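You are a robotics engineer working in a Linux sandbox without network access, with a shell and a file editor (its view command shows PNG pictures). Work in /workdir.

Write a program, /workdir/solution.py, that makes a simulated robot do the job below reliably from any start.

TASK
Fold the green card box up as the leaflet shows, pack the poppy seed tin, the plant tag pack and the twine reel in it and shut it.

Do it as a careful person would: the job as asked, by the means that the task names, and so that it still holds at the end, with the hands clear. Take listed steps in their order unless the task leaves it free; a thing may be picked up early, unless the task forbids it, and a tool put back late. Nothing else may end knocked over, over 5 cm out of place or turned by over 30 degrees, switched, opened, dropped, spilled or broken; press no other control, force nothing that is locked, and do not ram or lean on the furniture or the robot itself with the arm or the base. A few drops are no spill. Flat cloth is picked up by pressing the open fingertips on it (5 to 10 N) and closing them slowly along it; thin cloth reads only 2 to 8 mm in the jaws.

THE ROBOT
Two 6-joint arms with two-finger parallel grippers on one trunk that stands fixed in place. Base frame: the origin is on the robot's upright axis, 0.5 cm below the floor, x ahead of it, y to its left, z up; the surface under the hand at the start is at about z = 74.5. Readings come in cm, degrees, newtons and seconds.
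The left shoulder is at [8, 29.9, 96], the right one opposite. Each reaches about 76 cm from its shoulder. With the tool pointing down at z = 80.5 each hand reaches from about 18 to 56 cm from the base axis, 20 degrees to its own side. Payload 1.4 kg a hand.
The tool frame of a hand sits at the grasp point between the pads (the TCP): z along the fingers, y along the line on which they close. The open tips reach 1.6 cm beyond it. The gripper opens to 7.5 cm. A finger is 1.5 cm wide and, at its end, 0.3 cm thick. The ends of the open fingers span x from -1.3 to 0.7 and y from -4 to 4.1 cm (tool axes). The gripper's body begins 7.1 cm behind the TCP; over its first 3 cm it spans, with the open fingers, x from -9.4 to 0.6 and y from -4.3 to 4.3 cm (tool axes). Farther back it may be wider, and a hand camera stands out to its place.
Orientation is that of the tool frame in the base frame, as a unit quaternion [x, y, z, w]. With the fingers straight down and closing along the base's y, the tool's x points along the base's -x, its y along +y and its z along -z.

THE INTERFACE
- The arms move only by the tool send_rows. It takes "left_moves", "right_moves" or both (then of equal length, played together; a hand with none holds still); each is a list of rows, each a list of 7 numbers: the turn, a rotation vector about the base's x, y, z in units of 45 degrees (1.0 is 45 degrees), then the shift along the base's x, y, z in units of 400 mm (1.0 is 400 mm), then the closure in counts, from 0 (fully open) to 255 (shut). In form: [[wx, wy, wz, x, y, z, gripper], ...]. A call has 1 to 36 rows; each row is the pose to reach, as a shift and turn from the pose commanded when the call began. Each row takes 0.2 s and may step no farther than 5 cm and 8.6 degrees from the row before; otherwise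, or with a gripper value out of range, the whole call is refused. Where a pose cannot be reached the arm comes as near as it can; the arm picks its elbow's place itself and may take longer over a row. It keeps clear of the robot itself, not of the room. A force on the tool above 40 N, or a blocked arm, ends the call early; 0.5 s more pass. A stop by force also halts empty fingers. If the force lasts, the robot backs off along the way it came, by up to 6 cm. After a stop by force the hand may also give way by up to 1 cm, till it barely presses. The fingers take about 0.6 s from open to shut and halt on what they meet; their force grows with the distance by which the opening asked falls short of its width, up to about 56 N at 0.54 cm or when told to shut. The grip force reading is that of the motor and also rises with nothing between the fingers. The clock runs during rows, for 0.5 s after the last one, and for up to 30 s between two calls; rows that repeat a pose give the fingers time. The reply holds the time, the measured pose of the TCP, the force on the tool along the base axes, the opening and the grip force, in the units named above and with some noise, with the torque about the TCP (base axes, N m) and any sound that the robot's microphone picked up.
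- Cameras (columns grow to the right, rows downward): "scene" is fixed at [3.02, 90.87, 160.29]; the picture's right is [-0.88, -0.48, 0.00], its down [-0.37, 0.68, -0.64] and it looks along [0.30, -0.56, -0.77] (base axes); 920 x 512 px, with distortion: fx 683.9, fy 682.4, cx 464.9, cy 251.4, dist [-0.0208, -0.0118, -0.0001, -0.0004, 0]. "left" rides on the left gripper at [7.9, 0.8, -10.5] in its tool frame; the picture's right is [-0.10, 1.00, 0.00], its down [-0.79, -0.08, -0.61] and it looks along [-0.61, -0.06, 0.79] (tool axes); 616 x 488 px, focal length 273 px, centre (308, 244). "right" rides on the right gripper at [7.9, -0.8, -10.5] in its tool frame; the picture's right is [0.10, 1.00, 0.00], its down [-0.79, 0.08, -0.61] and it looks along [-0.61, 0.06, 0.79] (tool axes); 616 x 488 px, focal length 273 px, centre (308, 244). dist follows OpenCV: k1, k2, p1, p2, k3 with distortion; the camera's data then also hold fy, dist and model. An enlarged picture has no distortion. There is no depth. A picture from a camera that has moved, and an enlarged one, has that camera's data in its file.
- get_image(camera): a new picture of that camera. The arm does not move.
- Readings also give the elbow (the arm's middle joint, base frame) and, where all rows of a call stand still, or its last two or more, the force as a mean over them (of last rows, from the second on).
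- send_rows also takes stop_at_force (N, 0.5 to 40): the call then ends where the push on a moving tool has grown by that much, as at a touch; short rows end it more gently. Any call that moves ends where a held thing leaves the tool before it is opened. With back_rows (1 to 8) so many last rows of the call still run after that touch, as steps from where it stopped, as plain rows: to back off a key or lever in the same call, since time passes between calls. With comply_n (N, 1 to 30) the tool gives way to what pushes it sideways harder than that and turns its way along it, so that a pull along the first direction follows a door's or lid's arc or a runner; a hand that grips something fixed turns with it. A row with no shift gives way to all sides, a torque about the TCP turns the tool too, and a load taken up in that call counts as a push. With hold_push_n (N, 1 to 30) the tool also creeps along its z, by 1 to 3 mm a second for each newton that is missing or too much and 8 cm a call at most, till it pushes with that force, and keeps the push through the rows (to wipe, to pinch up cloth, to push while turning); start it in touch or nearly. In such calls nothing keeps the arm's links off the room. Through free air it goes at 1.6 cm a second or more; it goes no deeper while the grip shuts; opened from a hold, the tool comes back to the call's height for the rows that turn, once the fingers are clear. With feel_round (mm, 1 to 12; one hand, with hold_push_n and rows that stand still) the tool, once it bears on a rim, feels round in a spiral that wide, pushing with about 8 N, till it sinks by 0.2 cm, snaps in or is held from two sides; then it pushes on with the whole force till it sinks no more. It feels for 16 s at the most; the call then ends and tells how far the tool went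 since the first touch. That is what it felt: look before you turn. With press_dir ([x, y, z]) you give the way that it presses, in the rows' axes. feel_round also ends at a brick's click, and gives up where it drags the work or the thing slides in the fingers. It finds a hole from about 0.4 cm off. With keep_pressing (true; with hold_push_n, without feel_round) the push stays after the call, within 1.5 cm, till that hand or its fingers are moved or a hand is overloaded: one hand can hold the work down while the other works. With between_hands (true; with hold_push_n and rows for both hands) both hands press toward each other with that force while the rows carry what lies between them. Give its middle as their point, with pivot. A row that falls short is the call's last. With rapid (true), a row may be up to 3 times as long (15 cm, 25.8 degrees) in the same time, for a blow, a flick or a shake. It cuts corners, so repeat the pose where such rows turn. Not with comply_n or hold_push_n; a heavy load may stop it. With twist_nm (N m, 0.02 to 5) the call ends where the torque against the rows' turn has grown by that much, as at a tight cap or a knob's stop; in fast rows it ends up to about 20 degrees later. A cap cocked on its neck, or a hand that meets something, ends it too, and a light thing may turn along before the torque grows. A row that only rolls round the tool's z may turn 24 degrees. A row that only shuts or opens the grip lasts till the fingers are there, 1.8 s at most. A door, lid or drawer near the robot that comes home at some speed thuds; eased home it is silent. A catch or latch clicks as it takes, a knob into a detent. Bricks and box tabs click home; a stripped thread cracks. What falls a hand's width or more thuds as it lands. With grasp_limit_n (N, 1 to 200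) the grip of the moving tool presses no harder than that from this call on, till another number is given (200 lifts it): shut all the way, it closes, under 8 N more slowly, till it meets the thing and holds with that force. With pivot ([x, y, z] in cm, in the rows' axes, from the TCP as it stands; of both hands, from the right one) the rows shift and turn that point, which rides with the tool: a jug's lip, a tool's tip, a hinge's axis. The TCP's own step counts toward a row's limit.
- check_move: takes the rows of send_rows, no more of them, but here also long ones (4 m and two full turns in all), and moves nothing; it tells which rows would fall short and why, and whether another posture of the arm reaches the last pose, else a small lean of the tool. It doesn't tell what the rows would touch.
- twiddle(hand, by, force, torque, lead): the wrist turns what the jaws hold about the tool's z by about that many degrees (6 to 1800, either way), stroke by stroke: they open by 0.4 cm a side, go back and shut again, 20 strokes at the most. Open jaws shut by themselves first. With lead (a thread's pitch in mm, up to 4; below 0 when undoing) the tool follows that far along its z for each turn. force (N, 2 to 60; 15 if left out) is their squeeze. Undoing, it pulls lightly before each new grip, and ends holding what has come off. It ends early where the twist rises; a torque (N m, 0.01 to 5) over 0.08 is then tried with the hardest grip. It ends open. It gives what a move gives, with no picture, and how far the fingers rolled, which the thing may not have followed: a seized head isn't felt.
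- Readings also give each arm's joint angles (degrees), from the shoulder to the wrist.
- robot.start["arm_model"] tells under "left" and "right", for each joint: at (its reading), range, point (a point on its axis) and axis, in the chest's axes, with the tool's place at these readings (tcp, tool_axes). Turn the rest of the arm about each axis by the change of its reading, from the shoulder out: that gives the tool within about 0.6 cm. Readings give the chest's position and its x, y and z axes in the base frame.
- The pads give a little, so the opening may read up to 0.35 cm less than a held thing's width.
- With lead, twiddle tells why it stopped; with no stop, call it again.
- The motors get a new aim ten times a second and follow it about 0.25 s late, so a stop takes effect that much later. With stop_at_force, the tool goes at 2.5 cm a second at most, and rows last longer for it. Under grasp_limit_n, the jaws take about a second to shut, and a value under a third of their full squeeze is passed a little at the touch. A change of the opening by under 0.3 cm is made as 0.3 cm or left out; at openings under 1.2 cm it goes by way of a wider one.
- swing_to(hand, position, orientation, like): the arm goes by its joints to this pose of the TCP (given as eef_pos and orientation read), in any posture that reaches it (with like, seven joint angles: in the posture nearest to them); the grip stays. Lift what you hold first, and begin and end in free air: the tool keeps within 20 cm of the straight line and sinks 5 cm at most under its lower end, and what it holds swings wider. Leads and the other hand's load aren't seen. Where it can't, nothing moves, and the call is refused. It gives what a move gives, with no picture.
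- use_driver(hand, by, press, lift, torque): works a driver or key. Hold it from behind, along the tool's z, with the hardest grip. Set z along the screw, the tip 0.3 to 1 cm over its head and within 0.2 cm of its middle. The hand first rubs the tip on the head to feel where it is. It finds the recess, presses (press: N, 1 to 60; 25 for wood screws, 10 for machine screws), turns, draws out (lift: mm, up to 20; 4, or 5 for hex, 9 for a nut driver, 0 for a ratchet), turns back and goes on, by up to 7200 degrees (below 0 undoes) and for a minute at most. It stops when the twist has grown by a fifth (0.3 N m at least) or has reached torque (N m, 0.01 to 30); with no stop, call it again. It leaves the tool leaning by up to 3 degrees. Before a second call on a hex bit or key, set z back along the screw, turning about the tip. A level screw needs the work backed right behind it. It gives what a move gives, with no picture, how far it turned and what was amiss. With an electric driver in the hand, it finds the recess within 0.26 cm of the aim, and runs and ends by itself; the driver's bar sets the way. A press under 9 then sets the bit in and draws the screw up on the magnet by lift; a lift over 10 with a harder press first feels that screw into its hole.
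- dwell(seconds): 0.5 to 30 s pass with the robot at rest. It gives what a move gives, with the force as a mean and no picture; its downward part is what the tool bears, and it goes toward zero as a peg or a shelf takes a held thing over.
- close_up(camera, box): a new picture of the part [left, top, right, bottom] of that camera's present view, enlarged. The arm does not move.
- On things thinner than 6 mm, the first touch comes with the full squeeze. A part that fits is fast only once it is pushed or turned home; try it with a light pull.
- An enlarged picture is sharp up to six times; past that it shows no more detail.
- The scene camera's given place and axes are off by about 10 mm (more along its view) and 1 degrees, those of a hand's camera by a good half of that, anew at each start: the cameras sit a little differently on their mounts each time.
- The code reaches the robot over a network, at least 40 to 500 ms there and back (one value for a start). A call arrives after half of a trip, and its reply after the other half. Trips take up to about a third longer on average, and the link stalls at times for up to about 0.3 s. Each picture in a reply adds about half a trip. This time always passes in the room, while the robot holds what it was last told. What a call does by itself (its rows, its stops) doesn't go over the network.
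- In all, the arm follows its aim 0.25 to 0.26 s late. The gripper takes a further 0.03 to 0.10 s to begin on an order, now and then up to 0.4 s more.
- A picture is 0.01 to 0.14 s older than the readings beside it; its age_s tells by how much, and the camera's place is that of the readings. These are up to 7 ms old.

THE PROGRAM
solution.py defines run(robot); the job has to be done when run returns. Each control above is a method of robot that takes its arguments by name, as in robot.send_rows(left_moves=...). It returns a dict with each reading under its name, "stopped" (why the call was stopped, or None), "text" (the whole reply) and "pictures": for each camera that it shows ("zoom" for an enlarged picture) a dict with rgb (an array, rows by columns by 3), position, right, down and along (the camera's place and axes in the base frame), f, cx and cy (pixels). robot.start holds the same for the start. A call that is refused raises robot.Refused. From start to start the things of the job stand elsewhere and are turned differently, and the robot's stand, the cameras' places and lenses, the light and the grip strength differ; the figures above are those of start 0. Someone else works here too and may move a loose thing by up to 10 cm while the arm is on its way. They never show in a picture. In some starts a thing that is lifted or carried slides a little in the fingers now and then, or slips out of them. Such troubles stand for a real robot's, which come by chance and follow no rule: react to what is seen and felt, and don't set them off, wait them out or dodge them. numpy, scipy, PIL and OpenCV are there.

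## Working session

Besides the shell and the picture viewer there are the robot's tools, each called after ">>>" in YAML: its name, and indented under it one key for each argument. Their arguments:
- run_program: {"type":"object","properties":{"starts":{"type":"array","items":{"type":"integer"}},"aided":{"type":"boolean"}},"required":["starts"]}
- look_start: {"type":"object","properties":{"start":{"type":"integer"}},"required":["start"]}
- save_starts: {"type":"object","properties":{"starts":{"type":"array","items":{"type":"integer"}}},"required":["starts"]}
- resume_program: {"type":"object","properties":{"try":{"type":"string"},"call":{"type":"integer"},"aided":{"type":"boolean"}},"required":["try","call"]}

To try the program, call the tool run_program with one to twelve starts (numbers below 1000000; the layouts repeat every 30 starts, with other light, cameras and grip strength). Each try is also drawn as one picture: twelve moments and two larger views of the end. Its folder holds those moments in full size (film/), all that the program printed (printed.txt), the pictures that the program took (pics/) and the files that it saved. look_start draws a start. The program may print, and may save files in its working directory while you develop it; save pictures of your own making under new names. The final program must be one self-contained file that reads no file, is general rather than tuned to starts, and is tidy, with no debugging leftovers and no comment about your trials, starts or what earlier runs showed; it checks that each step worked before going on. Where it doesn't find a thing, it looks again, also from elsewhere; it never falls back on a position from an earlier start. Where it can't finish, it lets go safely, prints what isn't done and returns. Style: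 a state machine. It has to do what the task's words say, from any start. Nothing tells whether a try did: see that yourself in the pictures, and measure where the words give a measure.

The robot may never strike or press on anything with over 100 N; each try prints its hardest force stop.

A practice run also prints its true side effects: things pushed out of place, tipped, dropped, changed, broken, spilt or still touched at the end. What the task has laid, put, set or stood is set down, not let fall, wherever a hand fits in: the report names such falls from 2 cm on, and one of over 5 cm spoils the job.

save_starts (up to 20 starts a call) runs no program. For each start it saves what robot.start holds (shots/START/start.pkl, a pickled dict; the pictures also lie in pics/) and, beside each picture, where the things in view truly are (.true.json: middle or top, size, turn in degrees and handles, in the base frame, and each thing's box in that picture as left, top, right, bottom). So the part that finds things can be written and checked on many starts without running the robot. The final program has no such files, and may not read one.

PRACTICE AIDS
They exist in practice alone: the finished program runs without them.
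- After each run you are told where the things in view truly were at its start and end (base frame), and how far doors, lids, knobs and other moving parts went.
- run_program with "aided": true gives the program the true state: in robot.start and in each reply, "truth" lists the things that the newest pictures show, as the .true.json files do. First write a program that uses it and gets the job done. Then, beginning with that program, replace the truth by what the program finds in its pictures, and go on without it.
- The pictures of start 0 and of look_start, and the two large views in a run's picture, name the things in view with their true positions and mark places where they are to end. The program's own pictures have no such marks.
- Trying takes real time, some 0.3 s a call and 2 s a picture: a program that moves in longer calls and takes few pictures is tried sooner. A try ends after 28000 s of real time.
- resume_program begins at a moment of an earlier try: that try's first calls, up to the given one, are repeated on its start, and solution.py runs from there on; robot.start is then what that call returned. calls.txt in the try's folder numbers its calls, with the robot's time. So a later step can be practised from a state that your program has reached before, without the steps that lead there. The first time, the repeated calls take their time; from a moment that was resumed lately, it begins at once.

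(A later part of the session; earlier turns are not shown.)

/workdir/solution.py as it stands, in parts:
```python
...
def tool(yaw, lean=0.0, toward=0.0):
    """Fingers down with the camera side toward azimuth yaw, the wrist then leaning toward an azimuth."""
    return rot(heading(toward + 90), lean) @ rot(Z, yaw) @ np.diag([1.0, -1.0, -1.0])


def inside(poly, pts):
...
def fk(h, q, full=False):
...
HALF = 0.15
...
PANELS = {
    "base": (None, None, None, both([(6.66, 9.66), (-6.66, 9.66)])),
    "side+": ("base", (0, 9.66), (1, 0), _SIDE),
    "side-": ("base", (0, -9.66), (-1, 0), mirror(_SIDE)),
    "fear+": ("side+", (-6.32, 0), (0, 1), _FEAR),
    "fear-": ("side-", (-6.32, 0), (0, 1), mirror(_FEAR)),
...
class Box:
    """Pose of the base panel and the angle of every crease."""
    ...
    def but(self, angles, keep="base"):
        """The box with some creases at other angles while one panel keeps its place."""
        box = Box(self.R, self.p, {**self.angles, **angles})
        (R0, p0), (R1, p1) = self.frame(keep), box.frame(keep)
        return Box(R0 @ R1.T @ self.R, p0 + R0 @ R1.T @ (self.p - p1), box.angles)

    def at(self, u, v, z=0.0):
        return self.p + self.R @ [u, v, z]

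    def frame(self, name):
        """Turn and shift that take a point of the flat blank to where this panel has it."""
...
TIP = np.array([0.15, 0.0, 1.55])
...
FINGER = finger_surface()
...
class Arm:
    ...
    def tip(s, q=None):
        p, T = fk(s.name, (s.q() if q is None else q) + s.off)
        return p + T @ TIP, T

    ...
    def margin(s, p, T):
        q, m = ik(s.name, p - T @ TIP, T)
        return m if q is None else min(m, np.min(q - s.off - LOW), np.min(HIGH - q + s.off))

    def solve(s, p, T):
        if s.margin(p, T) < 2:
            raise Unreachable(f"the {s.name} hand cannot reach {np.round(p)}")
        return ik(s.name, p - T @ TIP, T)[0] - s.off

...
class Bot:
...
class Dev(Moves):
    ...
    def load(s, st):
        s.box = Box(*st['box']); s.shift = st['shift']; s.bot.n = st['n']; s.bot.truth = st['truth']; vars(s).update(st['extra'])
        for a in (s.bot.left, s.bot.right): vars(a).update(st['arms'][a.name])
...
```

>>> resume_program:
  try: "049_start21"
  call: 132
  aided: true

```text
start 21: the program ran to its end; ended at 263 s after 8 calls; force stops 0; side effects: none; picture: runs/050_start21/film.png
truly, at the start (base frame, cm): green card box middle [43.7, 16.5, 74.0], turned -91.0 degrees; poppy seed tin middle [30.1, -10.3, 75.3], turned -90.0 degrees; green card box inside top [43.9, 16.5, 74.2], turned -91.0 degrees; plant tag pack middle [38.7, -10.3, 75.1], turned -86.0 degrees; twine reel middle [47.2, -10.2, 75.2], turned -90.0 degrees; green card box wall top middle [32.0, 16.7, 74.0], turned to -0.0 degrees (shut 90.0, open 0.0); green card box inner wall middle [29.4, 16.7, 74.0], turned to 0.0 degrees (shut 90.0, open 0.0); green card box front wall middle [34.7, 16.7, 74.0], turned to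 -0.0 degrees (shut 90.0, open 0.0); green card box right front ear middle [34.3, 4.7, 74.0], turned to -0.0 degrees (shut 90.0, open 0.0); green card box right side middle [43.6, 4.5, 74.0], turned to 0.0 degrees (shut 90.0, open 0.0); green card box left front ear middle [34.7, 28.7, 74.0], turned to -0.0 degrees (shut 90.0, open 0.0); goods tray middle [38.7, -10.3, 74.4], turned -90.0 degrees; green card box left side middle [43.9, 28.6, 74.0], turned to 0.0 degrees (shut 90.0, open 0.0); green card box back wall middle [52.8, 16.4, 74.0], turned to -0.0 degrees (shut 90.0, open 0.0); green card box right back ear middle [52.6, 4.4, 74.0], turned to 0.0 degrees (shut 90.0, open 0.0); green card box left back ear middle [52.9, 28.4, 74.0], turned to 0.0 degrees (shut 90.0, open 0.0)
truly, at the end (base frame, cm): green card box middle [41.2, 12.9, 74.0], turned -88.0 degrees; poppy seed tin middle [30.1, -10.3, 75.3], turned -90.0 degrees; green card box inside top [41.4, 12.9, 74.2], turned -88.0 degrees; plant tag pack middle [38.7, -10.3, 75.1], turned -86.0 degrees; twine reel middle [47.2, -10.2, 75.2], turned -90.0 degrees; green card box left side middle [40.9, 22.6, 76.4], turned to 89.6 degrees (shut 90.0, open 0.0); green card box back wall middle [50.3, 13.2, 74.0], turned to 0.0 degrees (shut 90.0, open 0.0); green card box left front ear middle [34.7, 19.4, 76.4], turned to 89.6 degrees (shut 90.0, open 0.0); green card box inner wall middle [35.3, 12.7, 76.4], turned to 85.4 degrees (shut 90.0, open 0.0); green card box wall top middle [34.9, 12.7, 78.7], turned to 93.7 degrees (shut 90.0, open 0.0); green card box front wall middle [34.6, 12.7, 76.4], turned to 89.4 degrees (shut 90.0, open 0.0); green card box left lid wing middle [58.7, 24.5, 74.0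], turned to 0.0 degrees (shut 90.0, open 0.0); goods tray middle [38.7, -10.3, 74.4], turned -90.0 degrees; green card box lid middle [58.8, 13.5, 74.0], turned to -0.0 degrees (shut 90.0, open 0.0); green card box right side middle [41.6, 3.2, 76.4], turned to 89.6 degrees (shut 90.0, open 0.0); green card box right front ear middle [35.1, 5.9, 76.4], turned to 89.6 degrees (shut 90.0, open 0.0)
truly, parts that move: green card box wall top turns from 90 (shut) to 0 (open) degrees: -0 at the start, -0 to 98.2 on the way, 93.7 at the end; green card box inner wall turns from 90 (shut) to 0 (open) degrees: 0 at the start, 0 to 110.1 on the way, 85.4 at the end; green card box front wall turns from 90 (shut) to 0 (open) degrees: -0 at the start, -0 to 90.6 on the way, 89.4 at the end; green card box right front ear turns from 90 (shut) to 0 (open) degrees: -0 at the start, -0 to 104.3 on the way, 89.6 at the end; green card box right side turns from 90 (shut) to 0 (open) degrees: 0 at the start, 0 to 90 on the way, 89.6 at the end; green card box left front ear turns from 90 (shut) to 0 (open) degrees: -0 at the start, -0 to 90.1 on the way, 89.6 at the end; green card box left side turns from 90 (shut) to 0 (open) degrees: 0 at the start, 0 to 92 on the way, 89.6 at the end; green card box back wall turns from 90 (shut) to 0 (open) degrees: -0 at the start, -0 to -0 on the way, 0 at the end
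== front_lock 132 t 245.0
TEXT 133 ['heard: click, click']
134 press r [-4. -3.  3.] e [-0.3 -0.1 -0.2] F [ 0 -1 14] g 0.0 top 81 inner 98 front 90 fear- 90 side+ 89 side- 89 fear+ 90 bear- -1 box (41.3, 12.9, -88.0, 0)
135 press r [-4.3 -3.2  2.6] e [-0.6 -0.3 -0.6] F [ 3 -2 22] g 0.0 top 86 inner 94 front 89
136 press r [-4.6 -3.4  1.8] e [-0.9 -0.6 -1.4] F [ 6  1 27] g 0.0 top 91 inner 88
138 look r [-3.6 -3.   5. ] e [ 0.1 -0.1 -0.2] F [ 0  0 -1] g 0.0 top 94 inner 85 side+ 90 side- 90 box (41.2, 12.9, -88.0, 0)
== end 140 t 263.3
```

```bash
cd /workdir && cat > dev/clear.py <<'E'
# Balls (x, y, z, radius) that fill the gripper's body, its camera and the wrist, from the fingertips
HAND = np.array([(x, y, -8.4, 1.3) for x in np.linspace(-8.3, -0.5, 5) for y in np.linspace(-3.2, 3.2, 4)]
                + [(8.6, 0, -11.4, 2.2), (5.3, 0, -12.3, 1.0), (2.3, 0, -12.7, 1.3), (-4.2, 0, -12.9, 3.2), (-4.2, 0, -16.8, 3.7)]) - [*TIP, 0]
# The same for the upper arm, the forearm and the wrist's link, each from its far joint
LINKS = [np.array(balls, float) for balls in (
    [(-14, 0, 0, 3.5), (-7, 0, -1, 4.2), (0, 0, 0, 5.5)],
    [(-20, 0, 3.6, 5), (-13, 0, 4, 6), (-7, 0, 1.5, 5), (0, 0, 1, 5.5)],
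    [(0.5, 0, 5.5, 4), (-4, 0, 0, 4.5), (0.3, 0, -4, 3.8)])]


def balls(arm, q, gap):
    """Balls that fill the fingers, and balls that fill the rest of the arm."""
    p, T = arm.tip(q)
    _, _, joints, axes = fk(arm.name, q, True)
    fingers = np.vstack([(FINGER[::3] + [0, gap / 2, 0]) * [1, f, 1] for f in (1, -1)]) @ T.T + p
    rest = [np.c_[HAND[:, :3] @ T.T + p, HAND[:, 3]]]
    for link, a, b in zip(LINKS, joints[1:], joints[2:]):
        x = (b - a) / np.linalg.norm(b - a)
        rest.append(np.c_[link[:, :3] @ [x, axes[1], np.cross(x, axes[1])] + b, link[:, 3]])
    return np.c_[fingers, np.zeros(len(fingers))], np.vstack(rest)


def off_block(B, low, high):
    return (np.linalg.norm(np.maximum(0, np.maximum(low - B[:, :3], B[:, :3] - high)), axis=1) - B[:, 3]).min()


def off_box(B, box, but=()):
    gaps = []
    for name in PANELS.keys() - set(but):
        R, p = box.frame(name)
        outline = np.array(PANELS[name][3])
        gaps.append(off_block(np.c_[(B[:, :3] - p) @ R, B[:, 3]], [*outline.min(0), -HALF], [*outline.max(0), HALF]))
    return min(gaps)


def off_balls(A, B):
    return (np.linalg.norm(A[:, None, :3] - B[:, :3], axis=2) - A[:, 3:] - B[:, 3]).min()
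E
cat > /tmp/g.py <<'E'
import sys
exec(open('solution.py').read()); exec(open('dev/clear.py').read())
class F: start=pickle.load(open('shots/18/start.pkl','rb'))
bot=Bot(F); ZT=74.5
UP={"front": 90, "top": 90, "inner": 90, "side+": 90, "side-": 90, "fear+": 90, "fear-": 90}
def slack(arm,p,R,gap,box,panel,other):
    m=arm.margin(p,R)
    if m<3: return dict(ik=(m-6)/5-1)
    fi,re_=balls(arm,arm.solve(p,R),gap); B=np.vstack([fi,re_]); y=box0.p[1]
    d=dict(ik=(m-6)/5,fin=2*off_box(fi,box,[panel])-.3,body=off_box(re_,box)-.7,table=(B[:,2]-B[:,3]).min()-ZT-.7,plate=off_block(B,[-20,-50,80],[14,50,91])-1,goods=off_block(B,[0,y-29,0],[70,y-18.5,ZT+2.6])-.7)
    if other is not None: d['arm']=off_balls(B,other)-2.5
    return d
def search(arm,box,panel,states,other=None,show=2):
    _,pt,ax,poly=PANELS[panel]; poly=np.array(poly); ax=np.array([*ax,0.]); out=np.cross(Z,ax); pt=np.array([*pt,0.]); R0,p0=box.but(states[0]).frame(panel)
    al=(poly-pt[:2])@ax[:2]; L=((poly-pt[:2])@out[:2]).max(); res=[]
    for psi in range(-90,91,15):
      for flip in (1,-1):
        z=-(out*math.cos(math.radians(psi))+ax*math.sin(math.radians(psi))); G=np.array([np.cross(flip*Z,z),flip*Z,z]).T
        for a in np.linspace(al.min(),al.max(),7)[1:-1]:
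          for o in (1.3,2.6):
            spot=pt+ax*a+out*o
            if not inside(poly,np.array([(spot-z*d+G[:,0]*e)[:2] for d in (0,1.6) for e in (-.5,.5)])).all(): continue
            worst={}
            for k in [0,len(states)-1,*range(1,len(states)-1)]:
                b=box.but(states[k]); R,p=b.frame(panel)
                for key,v in slack(arm,p+R@spot,R@G,4.5 if k==0 else .3,b,panel,other).items(): worst[key]=min(worst.get(key,9),v)
                if min(worst.values())<-1: break
            res.append((min(worst.values()),psi,flip,spot[:2].round(1),min(worst,key=worst.get),round(worst['ik']*5+6)))
    res.sort(key=lambda r:-min(r[0],1)-r[5]*.003)
    return ' | '.join('%.1f psi %d flip %d %s %s ik %d'%r for r in res[:show])
def path(a,b,n): return [{k:a[k]+(b[k]-a[k])*t for k in a} for t in np.linspace(0,1,n)]
if __name__=='__main__':
  for bx,by in eval(sys.argv[1]):
    box0=Box(np.eye(3),np.array([bx,by,ZT+.15])).but(UP); L=bot.left; print(bx,by)
    T=tool(-90,33,-100); hold=np.vstack(balls(bot.right,bot.right.solve(box0.at(-6.3,-5.3,2),T),1))
    for e in ('bear+','bear-'): print(' ',e,search(L,box0,e,path({e:0},{e:130},5),hold,1))
    b=box0.but({'bear+':80,'bear-':80})
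    print('  wing+',search(L,b,'wing+',path({'back':27,'wing+':20},{'back':90,'wing+':20},3)+path({'back':90,'wing+':60},{'back':90,'wing+':135},3),hold,1))
    print('  wing+b',search(L,b,'wing+',path({'back':27,'wing+':20},{'back':90,'wing+':20},3)+path({'back':75,'wing+':60},{'back':50,'wing+':135},3),hold,1))
    for A in (L,bot.right):
        print('  wing-',A.name,search(A,b,'wing-',path({'back':50,'wing-':20},{'back':50,'wing-':135},5),None,1))
    print('  wing-70',search(L,b,'wing-',path({'back':50,'lid':25,'wing-':20},{'back':50,'lid':25,'wing-':135},5),hold,1))
    for lid in (0,25,45): print('  tuck',lid,search(L,b.but({'wing+':75,'wing-':75}),'tuck',path({'back':50,'lid':lid,'tuck':20},{'back':45,'lid':lid/2,'tuck':115},5),None,1))
E
time python3 /tmp/g.py "[(39,3),(39,13),(39,22),(33,13)]"
```

```text
39 3
  bear+ 0.7 psi -90 flip -1 [ 8.9 11.4] arm ik 21
  bear- -5.5 psi 90 flip -1 [  7.6 -10.7] ik ik -22
  wing+ -1.6 psi -30 flip -1 [17.5 10.5] table ik 8
  wing+b -0.5 psi 0 flip -1 [21.1 10.5] ik ik 3
  wing- left -5.9 psi 90 flip -1 [ 21.1 -10.5] ik ik -23
  wing- right -1.8 psi 0 flip 1 [ 15.6 -10.5] goods ik 24
  wing-70 -9.0 psi -90 flip 1 [ 13.8 -10.5] ik ik -39
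  tuck 0 -0.3 psi -75 flip 1 [25.   5.8] fin ik 12
  tuck 25 1.1 psi -15 flip -1 [25.   5.8] ik ik 11
  tuck 45 0.8 psi 0 flip -1 [25.  -2.9] body ik 11
39 13
  bear+ 0.5 psi -90 flip -1 [ 8.9 12.1] ik ik 8
  bear- -1.2 psi 90 flip 1 [  7.6 -12.1] arm ik 9
  wing+ -1.6 psi -30 flip -1 [17.5 10.5] table ik 13
  wing+b -1.4 psi 0 flip -1 [15.6 10.5] arm ik 16
  wing- left -4.3 psi 90 flip 1 [ 15.6 -10.5] ik ik -15
  wing- right -1.8 psi 0 flip 1 [ 15.6 -10.5] goods ik 35
  wing-70 -6.1 psi -90 flip 1 [ 13.8 -10.5] ik ik -25
  tuck 0 -2.0 psi -75 flip 1 [25.  -2.9] body ik 4
  tuck 25 1.2 psi -15 flip -1 [25.  -2.9] fin ik 12
  tuck 45 0.0 psi 15 flip -1 [25.  -5.8] fin ik 8
39 22
  bear+ -1.8 psi -75 flip -1 [ 8.9 10.7] ik ik -3
  bear- -1.2 psi 90 flip 1 [  7.6 -12.1] arm ik 29
  wing+ -1.6 psi -30 flip -1 [17.5 10.5] table ik 9
  wing+b -1.6 psi -30 flip -1 [17.5 10.5] table ik 9
  wing- left -4.7 psi 45 flip 1 [ 21.1 -10.5] ik ik -18
  wing- right -1.4 psi 30 flip 1 [ 21.1 -10.5] goods ik 5
  wing-70 -4.3 psi -90 flip 1 [ 13.8 -10.5] ik ik -15
  tuck 0 -5.5 psi -75 flip 1 [25.  -5.8] ik ik -22
  tuck 25 0.8 psi 0 flip -1 [25.  -2.9] ik ik 10
  tuck 45 -0.3 psi -60 flip 1 [25.   5.8] fin ik 6
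33 13
  bear+ 0.7 psi -90 flip -1 [ 8.9 11.4] arm ik 12
  bear- -1.0 psi 75 flip 1 [  7.6 -10.7] arm ik 5
  wing+ -1.7 psi 15 flip 1 [19.3 10.5] ik ik -3
  wing+b -1.0 psi 0 flip -1 [15.6 10.5] arm ik 16
  wing- left -4.2 psi 60 flip -1 [ 15.6 -10.5] ik ik -15
  wing- right -1.8 psi 0 flip 1 [ 15.6 -10.5] goods ik 33
  wing-70 -2.3 psi -90 flip 1 [ 15.6 -10.5] ik ik -5
  tuck 0 -0.6 psi -60 flip -1 [25.  -2.9] ik ik 3
  tuck 25 1.4 psi 0 flip -1 [25.  -2.9] fin ik 13
  tuck 45 -0.6 psi -75 flip 1 [25.   2.9] ik ik 3
real	0m6.532s
user	0m5.985s
sys	0m0.649s
```

```bash
cd /workdir && ls && ls dev && wc -l dev/*.py && cat dev/order.txt && cat mk.py
```

```text
__pycache__
dev
last.py
m.png
mk.py
mk.sh
mont.py
old
pics
rec.sh
rect.png
runs
shots
solution.py
start0
aid.py
arm.py
base.py
cal.py
cal1.py
cal2.py
cal3.py
cal4.py
clear.py
dry.py
e1.py
e2.py
fitcol.py
flat.py
job.py
kin.py
model.py
ops.py
opt.py
order.txt
rect.py
spheres.npy
tips.py
top.py
why.py
x1.py
x2.py
   64 dev/aid.py
  155 dev/arm.py
   43 dev/base.py
   33 dev/cal.py
   23 dev/cal1.py
   35 dev/cal2.py
   17 dev/cal3.py
   15 dev/cal4.py
   37 dev/clear.py
  105 dev/dry.py
   21 dev/e1.py
   44 dev/e2.py
   30 dev/fitcol.py
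   66 dev/flat.py
   35 dev/job.py
   44 dev/kin.py
   59 dev/model.py
  216 dev/ops.py
   26 dev/opt.py
    3 dev/rect.py
   13 dev/tips.py
   16 dev/top.py
   14 dev/why.py
   24 dev/x1.py
   27 dev/x2.py
 1165 total
base kin model flat tips arm ops cal aid job
"""mk.py [until] [run step]: builds solution.py for practice"""
import sys,glob,pickle
until=sys.argv[1] if len(sys.argv)>1 else 'end'; res=''
if len(sys.argv)>3:
    d=sorted(glob.glob('runs/'+sys.argv[2]+'*'))[-1]; b=pickle.load(open(d+'/saves.pkl','rb'))[sys.argv[3]]; res=b.hex(); print('try',d.split('/')[-1],'call',pickle.loads(b)['n'])
src=''.join(open('dev/%s.py'%n).read()+'\n' for n in open('dev/order.txt').read().split())
open('solution.py','w').write(src+'\nUNTIL=%r\nRESUME=%r\n'%(until,res))
compile(src,'solution.py','exec')
```

```bash
cd /workdir && cat dev/base.py dev/kin.py dev/model.py dev/arm.py
```

```text
import math, pickle, re
import cv2
import numpy as np
from scipy import ndimage
from scipy.optimize import least_squares
from scipy.spatial.transform import Rotation as Rot

X, Y, Z = np.eye(3)


def rotv(v):
    return cv2.Rodrigues(np.asarray(v, float))[0]


def rot(axis, deg):
    return rotv(np.asarray(axis, float) * math.radians(deg))


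def logr(R):
    return Rot.from_matrix(R).as_rotvec()


def heading(deg):
    return np.array([math.cos(math.radians(deg)), math.sin(math.radians(deg)), 0.0])


def azimuth(v):
    return math.degrees(math.atan2(v[1], v[0]))


def tool(yaw, lean=0.0, toward=0.0):
    """Fingers down with the camera side toward azimuth yaw, the wrist then leaning toward an azimuth."""
    return rot(heading(toward + 90), lean) @ rot(Z, yaw) @ np.diag([1.0, -1.0, -1.0])


def inside(poly, pts):
    a = np.asarray(poly)[None]
    b, p = np.roll(a, -1, 1), pts[:, None]
    spans = (a[..., 1] > p[..., 1]) != (b[..., 1] > p[..., 1])
    x = a[..., 0] + (p[..., 1] - a[..., 1]) * (b[..., 0] - a[..., 0]) / (b[..., 1] - a[..., 1] + 1e-12)
    return (spans & (p[..., 0] < x)).sum(1) % 2 == 1


SIDE = {"left": 1.0, "right": -1.0}
LOW = np.array([-148.0, -88, 2, -88, 2, -118])
HIGH = np.array([173.0, 118, 175, 88, 178, 118])
FORE = math.hypot(24.5, 6.0)
FORE_ANG = math.atan2(6.0, 24.5)
def Rx(a): c, s = math.cos(a), math.sin(a); return np.array([[1, 0, 0], [0, c, -s], [0, s, c]])
def Ry(a): c, s = math.cos(a), math.sin(a); return np.array([[c, 0, s], [0, 1, 0], [-s, 0, c]])
def Rz(a): c, s = math.cos(a), math.sin(a); return np.array([[c, -s, 0], [s, c, 0], [0, 0, 1]])
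def joints_of(r, h):
    return np.delete(np.array(r[h + "_joint angles"], float), 2)
def fk(h, q, full=False):
    s = SIDE[h]; a = np.radians(np.asarray(q) - [0, 0, 90, 0, 90, 0])
    R = Rz(-s * a[0]); p0 = np.array([6.0, 30 * s, 96]); p1 = p0 + R @ [2.0, 0, 0]
    ay = R[:, 1]
    R = R @ Ry(a[1]); p2 = p1 + R @ [0, 0, 26.4]
    R = R @ Ry(a[2]); p3 = p2 + R @ [24.5, 0, 6]
    R = R @ Ry(a[3]); p4 = p3 + R @ [7.4, 0, 0]
    a5 = s * R[:, 2]
    R = R @ Rz(s * a[4]) @ Rx(-s * a[5])
    p = p4 + R @ [16.63, 0, -4.4]
    T = R @ Ry(math.pi / 2)
    if full:
        return p, T, np.array([p0, p1, p2, p3, p4, p4]), np.array([-s * Z, ay, ay, ay, a5, -s * R[:, 0]])
    return p, T
def ik(h, p, T):
    """Joint angles for a tool pose and the least margin (degrees) to a joint's limit."""
    s = SIDE[h]
    w = p - 16.63 * T[:, 2] - 4.4 * T[:, 0] - [6.0, 30 * s, 96]
    yaw = math.atan2(w[1], w[0])
    R = Rz(-yaw) @ T @ Ry(-math.pi / 2)
    pitch = math.atan2(-R[2, 0], R[0, 0])
    if pitch < -math.pi / 2: pitch += 2 * math.pi
    side = math.asin(max(-1, min(1, R[1, 0])))
    M = Rz(-side) @ Ry(-pitch) @ R
    roll = math.atan2(M[2, 1], M[1, 1])
    r = math.hypot(w[0], w[1]) - 2 - 7.4 * math.cos(pitch); z = w[2] + 7.4 * math.sin(pitch)
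    d = math.hypot(r, z)
    c = (d * d - 26.4 ** 2 - FORE ** 2) / (2 * 26.4 * FORE)
    if abs(c) >= 1: return None, -abs(d - 26.4 - FORE) * 3 - 10
    bend = math.acos(c)
    q2 = math.atan2(r, z) - math.atan2(FORE * math.sin(bend), 26.4 + FORE * c)
    q3 = bend - math.pi / 2 + FORE_ANG
    q = np.degrees([-s * yaw, q2, q3, pitch - q2 - q3, s * side, -s * roll]) + [0, 0, 90, 0, 90, 0]
    return q, min(np.min(q - LOW), np.min(HIGH - q), math.degrees(bend) - 10)
HALF = 0.15
def mirror(poly):
    return [(u, -v) for u, v in poly][::-1]
def both(half):
    return half + mirror(half)
_SIDE = [(6.32, 9.66), (6.32, 14.39), (-6.32, 14.39), (-6.32, 9.66)]
_FEAR = [(-6.32, 10.01), (-6.32, 14.19), (-10.25, 14.19), (-12.23, 13.17), (-12.23, 10.01)]
_BEAR = [(11.7, 10.01), (11.7, 13.22), (9.7, 14.2), (6.32, 14.2), (6.32, 10.01)]
_WING = [(22.97, 9.24), (21.44, 13.17), (16.25, 13.17), (14.83, 12.49), (13.57, 11.71), (12.65, 10.87), (12.14, 10.01), (11.96, 9.24)]
# name: parent, a point of the crease, its axis, outline (counter-clockwise, in the flat blank)
PANELS = {
    "base": (None, None, None, both([(6.66, 9.66), (-6.66, 9.66)])),
    "side+": ("base", (0, 9.66), (1, 0), _SIDE),
    "side-": ("base", (0, -9.66), (-1, 0), mirror(_SIDE)),
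    "fear+": ("side+", (-6.32, 0), (0, 1), _FEAR),
    "fear-": ("side-", (-6.32, 0), (0, 1), mirror(_FEAR)),
    "bear+": ("side+", (6.32, 0), (0, -1), _BEAR),
    "bear-": ("side-", (6.32, 0), (0, -1), mirror(_BEAR)),
    "front": ("base", (-6.66, 0), (0, 1), both([(-6.66, 9.8), (-11.36, 9.8)])),
    "top": ("front", (-11.36, 0), (0, 1), both([(-11.36, 9.38), (-12.04, 9.35)])),
    "inner": ("top", (-12.04, 0), (0, 1), both([(-12.04, 9.35), (-16.41, 9.07), (-16.41, 7.04), (-16.71, 6.89), (-16.71, 3.74), (-16.41, 3.57)])),
    "back": ("base", (6.66, 0), (0, -1), both([(11.37, 9.66), (6.66, 9.66)])),
    "lid": ("back", (11.37, 0), (0, -1), both([(23.71, 9.24), (11.37, 9.24)])),
    "wing+": ("lid", (0, 9.24), (1, 0), _WING),
    "wing-": ("lid", (0, -9.24), (-1, 0), mirror(_WING)),
    "tuck": ("lid", (23.71, 0), (0, -1), both([(27.53, 7.61), (23.71, 8.75)])),
}


class Box:
    """Pose of the base panel and the angle of every crease."""

    def __init__(self, R, p, angles=None):
        self.R, self.p = R, p
        self.angles = dict(angles or dict.fromkeys(PANELS, 0.0))

    def but(self, angles, keep="base"):
        """The box with some creases at other angles while one panel keeps its place."""
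        box = Box(self.R, self.p, {**self.angles, **angles})
        (R0, p0), (R1, p1) = self.frame(keep), box.frame(keep)
        return Box(R0 @ R1.T @ self.R, p0 + R0 @ R1.T @ (self.p - p1), box.angles)

    def at(self, u, v, z=0.0):
        return self.p + self.R @ [u, v, z]

    def frame(self, name):
        """Turn and shift that take a point of the flat blank to where this panel has it."""
        parent, point, axis, _ = PANELS[name]
        if parent is None:
            return self.R, self.p
        R, p = self.frame(parent)
        turn, c = rot([*axis, 0], self.angles[name]), np.array([*point, 0.0])
        return R @ turn, p + R @ (c - turn @ c)

    def on(self, name, u, v, z=0.0):
        R, p = self.frame(name)
        return p + R @ [u, v, z]


TIP = np.array([0.15, 0.0, 1.55])
LAG = np.array([0.2, 1.2, 0.8, 0.7, 0.65, 0.85])
STIFF = np.array([80.0, 80, 80, 10, 10, 10]) / 1.1
CAM_R = {h: Rot.from_matrix(np.array([[-0.0974 * s, 0.9952, 0], [-0.787, -0.0768 * s, -0.6122], [-0.6093, -0.0597 * s, 0.7907]]).T).as_matrix() for h, s in SIDE.items()}
CAM_P = {h: np.array([7.9, 0.785 * s, -10.39]) for h, s in SIDE.items()}
TIP_MARKS = np.array([[0.68, -3.85, 1.52], [0.68, 3.85, 1.52]])


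def finger_surface():
    """Points on the finger whose pad faces -y, from the middle of the pad's end."""
    pts = []
    for depth in np.arange(0, 7.01, 0.2):
        back = np.interp(depth, [0, 2, 4, 6, 7], [-0.4, -1.6, -3.0, -6.0, -9.4])
        thick = np.interp(depth, [0, 2.5, 6.5], [0.28, 0.7, 2.5])
        for x in np.linspace(back, 0.6, 3 + int(2 * (0.6 - back))):
            pts += [(x - TIP[0], 0, -depth), (x - TIP[0], thick, -depth)]
    return np.array(pts)


FINGER = finger_surface()


class Unreachable(Exception):
    pass


class Stopped(Exception):
    pass


class Arm:
    def __init__(s, bot, h):
        s.bot, s.name, s.side = bot, h, SIDE[h]
        s.off, s.mount = np.zeros(6), np.zeros(6)
        s.gap = min(7.5, bot.last[h + "_opening"])
        s.restart()

    def measured(s):
        r = s.bot.last
        return np.array(r[s.name + "_eef_pos"], float), Rot.from_quat(r[s.name + "_orientation"]).as_matrix()

    def restart(s):
        s.cmd = s.measured()
        s.aim, s.way, s.force = s.q(), np.zeros(6), np.zeros(3)

    def q(s):
        return joints_of(s.bot.last, s.name)

    def tip(s, q=None):
        p, T = fk(s.name, (s.q() if q is None else q) + s.off)
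        return p + T @ TIP, T

    def target(s):
        return s.tip(s.aim)

    def camera(s, q=None, off=None, mount=None):
        off = s.off if off is None else off
        m = s.mount if mount is None else mount
        p, T = fk(s.name, (s.q() if q is None else q) + off)
        return T @ rotv(np.radians(m[:3])) @ CAM_R[s.name], p + T @ (CAM_P[s.name] + m[3:])

    def margin(s, p, T):
        q, m = ik(s.name, p - T @ TIP, T)
        return m if q is None else min(m, np.min(q - s.off - LOW), np.min(HIGH - q + s.off))

    def solve(s, p, T):
        if s.margin(p, T) < 2:
            raise Unreachable(f"the {s.name} hand cannot reach {np.round(p)}")
        return ik(s.name, p - T @ TIP, T)[0] - s.off

    def plan(s, ways, step=2.5, turn=5.5):
        """Rows (joints, gap, force) through waypoints with p, R, gap, force; 'swing' goes by the joints."""
        q, gap, force, rows = s.aim, s.gap, s.force, []
        for w in ways:
            p, R = s.tip(q)
            p1, R1, gap1, force1 = w.get("p", p), w.get("R", R), w.get("gap", gap), np.array(w.get("force", force), float)
            rv, q1 = logr(R1 @ R.T), s.solve(p1, R1)
            n = max(w.get("n", 1), np.linalg.norm(p1 - p) / step, math.degrees(np.linalg.norm(rv)) / turn)
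            if w.get("swing"):
                n = max(n / 1.3, np.abs(q1 - q).max() / 7, 1)
            n = math.ceil(n - 1e-6)
            for t in np.arange(1, n + 1) / n:
                qt = q + (q1 - q) * t if w.get("swing") else s.solve(p + (p1 - p) * t, rotv(rv * t) @ R)
                rows.append((qt, gap + (gap1 - gap) * t, force + (force1 - force) * t))
                s.bot.planned(s, rows[-1], w)
            q, gap, force = q1, gap1, force1
        return rows

    def command(s, q, gap, force):
        """The pose to ask for so that the soft joints come to q and push with that force."""
        s.way = np.clip(s.way + (q - s.aim) / 0.15, -1, 1)
        s.aim, s.gap, s.force = q, gap, force
        p, T, points, axes = fk(s.name, q, True)
        torque = (axes * np.cross(p + T @ TIP - points, force)).sum(1) / 100
        asked = q + LAG * s.way + np.degrees(torque / STIFF)
        return (*fk(s.name, np.clip(asked, LOW + 0.5, HIGH - 0.5)), 255 * (1 - gap / 7.5))

    def shortfall(s, along, free):
        """The push that is missing to bring the fingertips to their target."""
        p, T, points, axes = fk(s.name, s.aim, True)
        J = np.cross(axes, p + T @ TIP - points)
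        J, error = J @ along * free, (s.target()[0] - s.tip()[0]) @ along * free
        return np.linalg.solve((J.T / STIFF) @ J / 100 + 0.02 * np.eye(3), error)

    def move(s, *ways, step=2.5, turn=5.5, **options):
        s.bot.play({s: s.plan(ways, step, turn)}, **options)


class Bot:
    def __init__(s, robot):
        s.robot, s.last = robot, robot.start
        s.left, s.right = Arm(s, "left"), Arm(s, "right")

    def planned(s, arm, row, way):
        pass

    def call(s, name, **args):
        return getattr(s.robot, name)(**args)

    def play(s, plans, rest=0, **options):
        """Send planned rows. Card that springs from between the fingers ends a call; the rest is then sent anew."""
        grips = {a: 255 * (1 - a.gap / 7.5) for a in (s.left, s.right)}
        goals = [{a: a.command(*rows[min(i, len(rows) - 1)]) for a, rows in plans.items()} for i in range(max(map(len, plans.values())) + rest)]
        while goals:
            steps, last = [], {a: (*a.cmd, grips[a]) for a in goals[0]}
            for now in goals:
                change = {a: (now[a][0] - p, logr(now[a][1] @ R.T), now[a][2] - g) for a, (p, R, g) in last.items()}
                n = math.ceil(max(max(1, np.linalg.norm(dp) / 4.6, math.degrees(np.linalg.norm(dr)) / 8.2) for dp, dr, _ in change.values()) - 1e-6)
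                for t in np.arange(1, n + 1) / n:
                    steps.append({a: (last[a][0] + dp * t, rotv(dr * t) @ last[a][1], last[a][2] + dg * t) for a, (dp, dr, dg) in change.items()})
                last = now
            moves, goals = {}, steps[36:]
            for a in last:
                part, (p0, R0) = [step[a] for step in steps[:36]], a.cmd
                moves[a.name + "_moves"] = [[*map(float, logr(R @ R0.T) * 4 / math.pi), *map(float, (p - p0) / 40), float(np.clip(g, 0, 255))] for p, R, g in part]
                a.cmd, grips[a] = part[-1][:2], part[-1][2]
            s.last = s.call("send_rows", **moves, **options)
            why = s.last["stopped"] or ("out of reach" in s.last["text"] and s.last["text"].split("as far as the arm can: ")[-1].split("\n")[0])
            row = why and re.search(r"row (\d+).*left the tool", why)
            if row:
                goals, options = [{a: step.get(a, (*a.cmd, grips[a])) for a in grips} for step in steps[min(int(row[1]), len(steps) - 1):]], {}
                for a in grips:
                    a.cmd = a.measured()
            elif why:
                for a in grips:
                    a.restart()
                raise Stopped(why)

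    def wait(s, seconds):
        s.last = s.call("dwell", seconds=seconds)

    def picture(s, camera):
        return s.call("get_image", camera=camera)["pictures"][camera]
```

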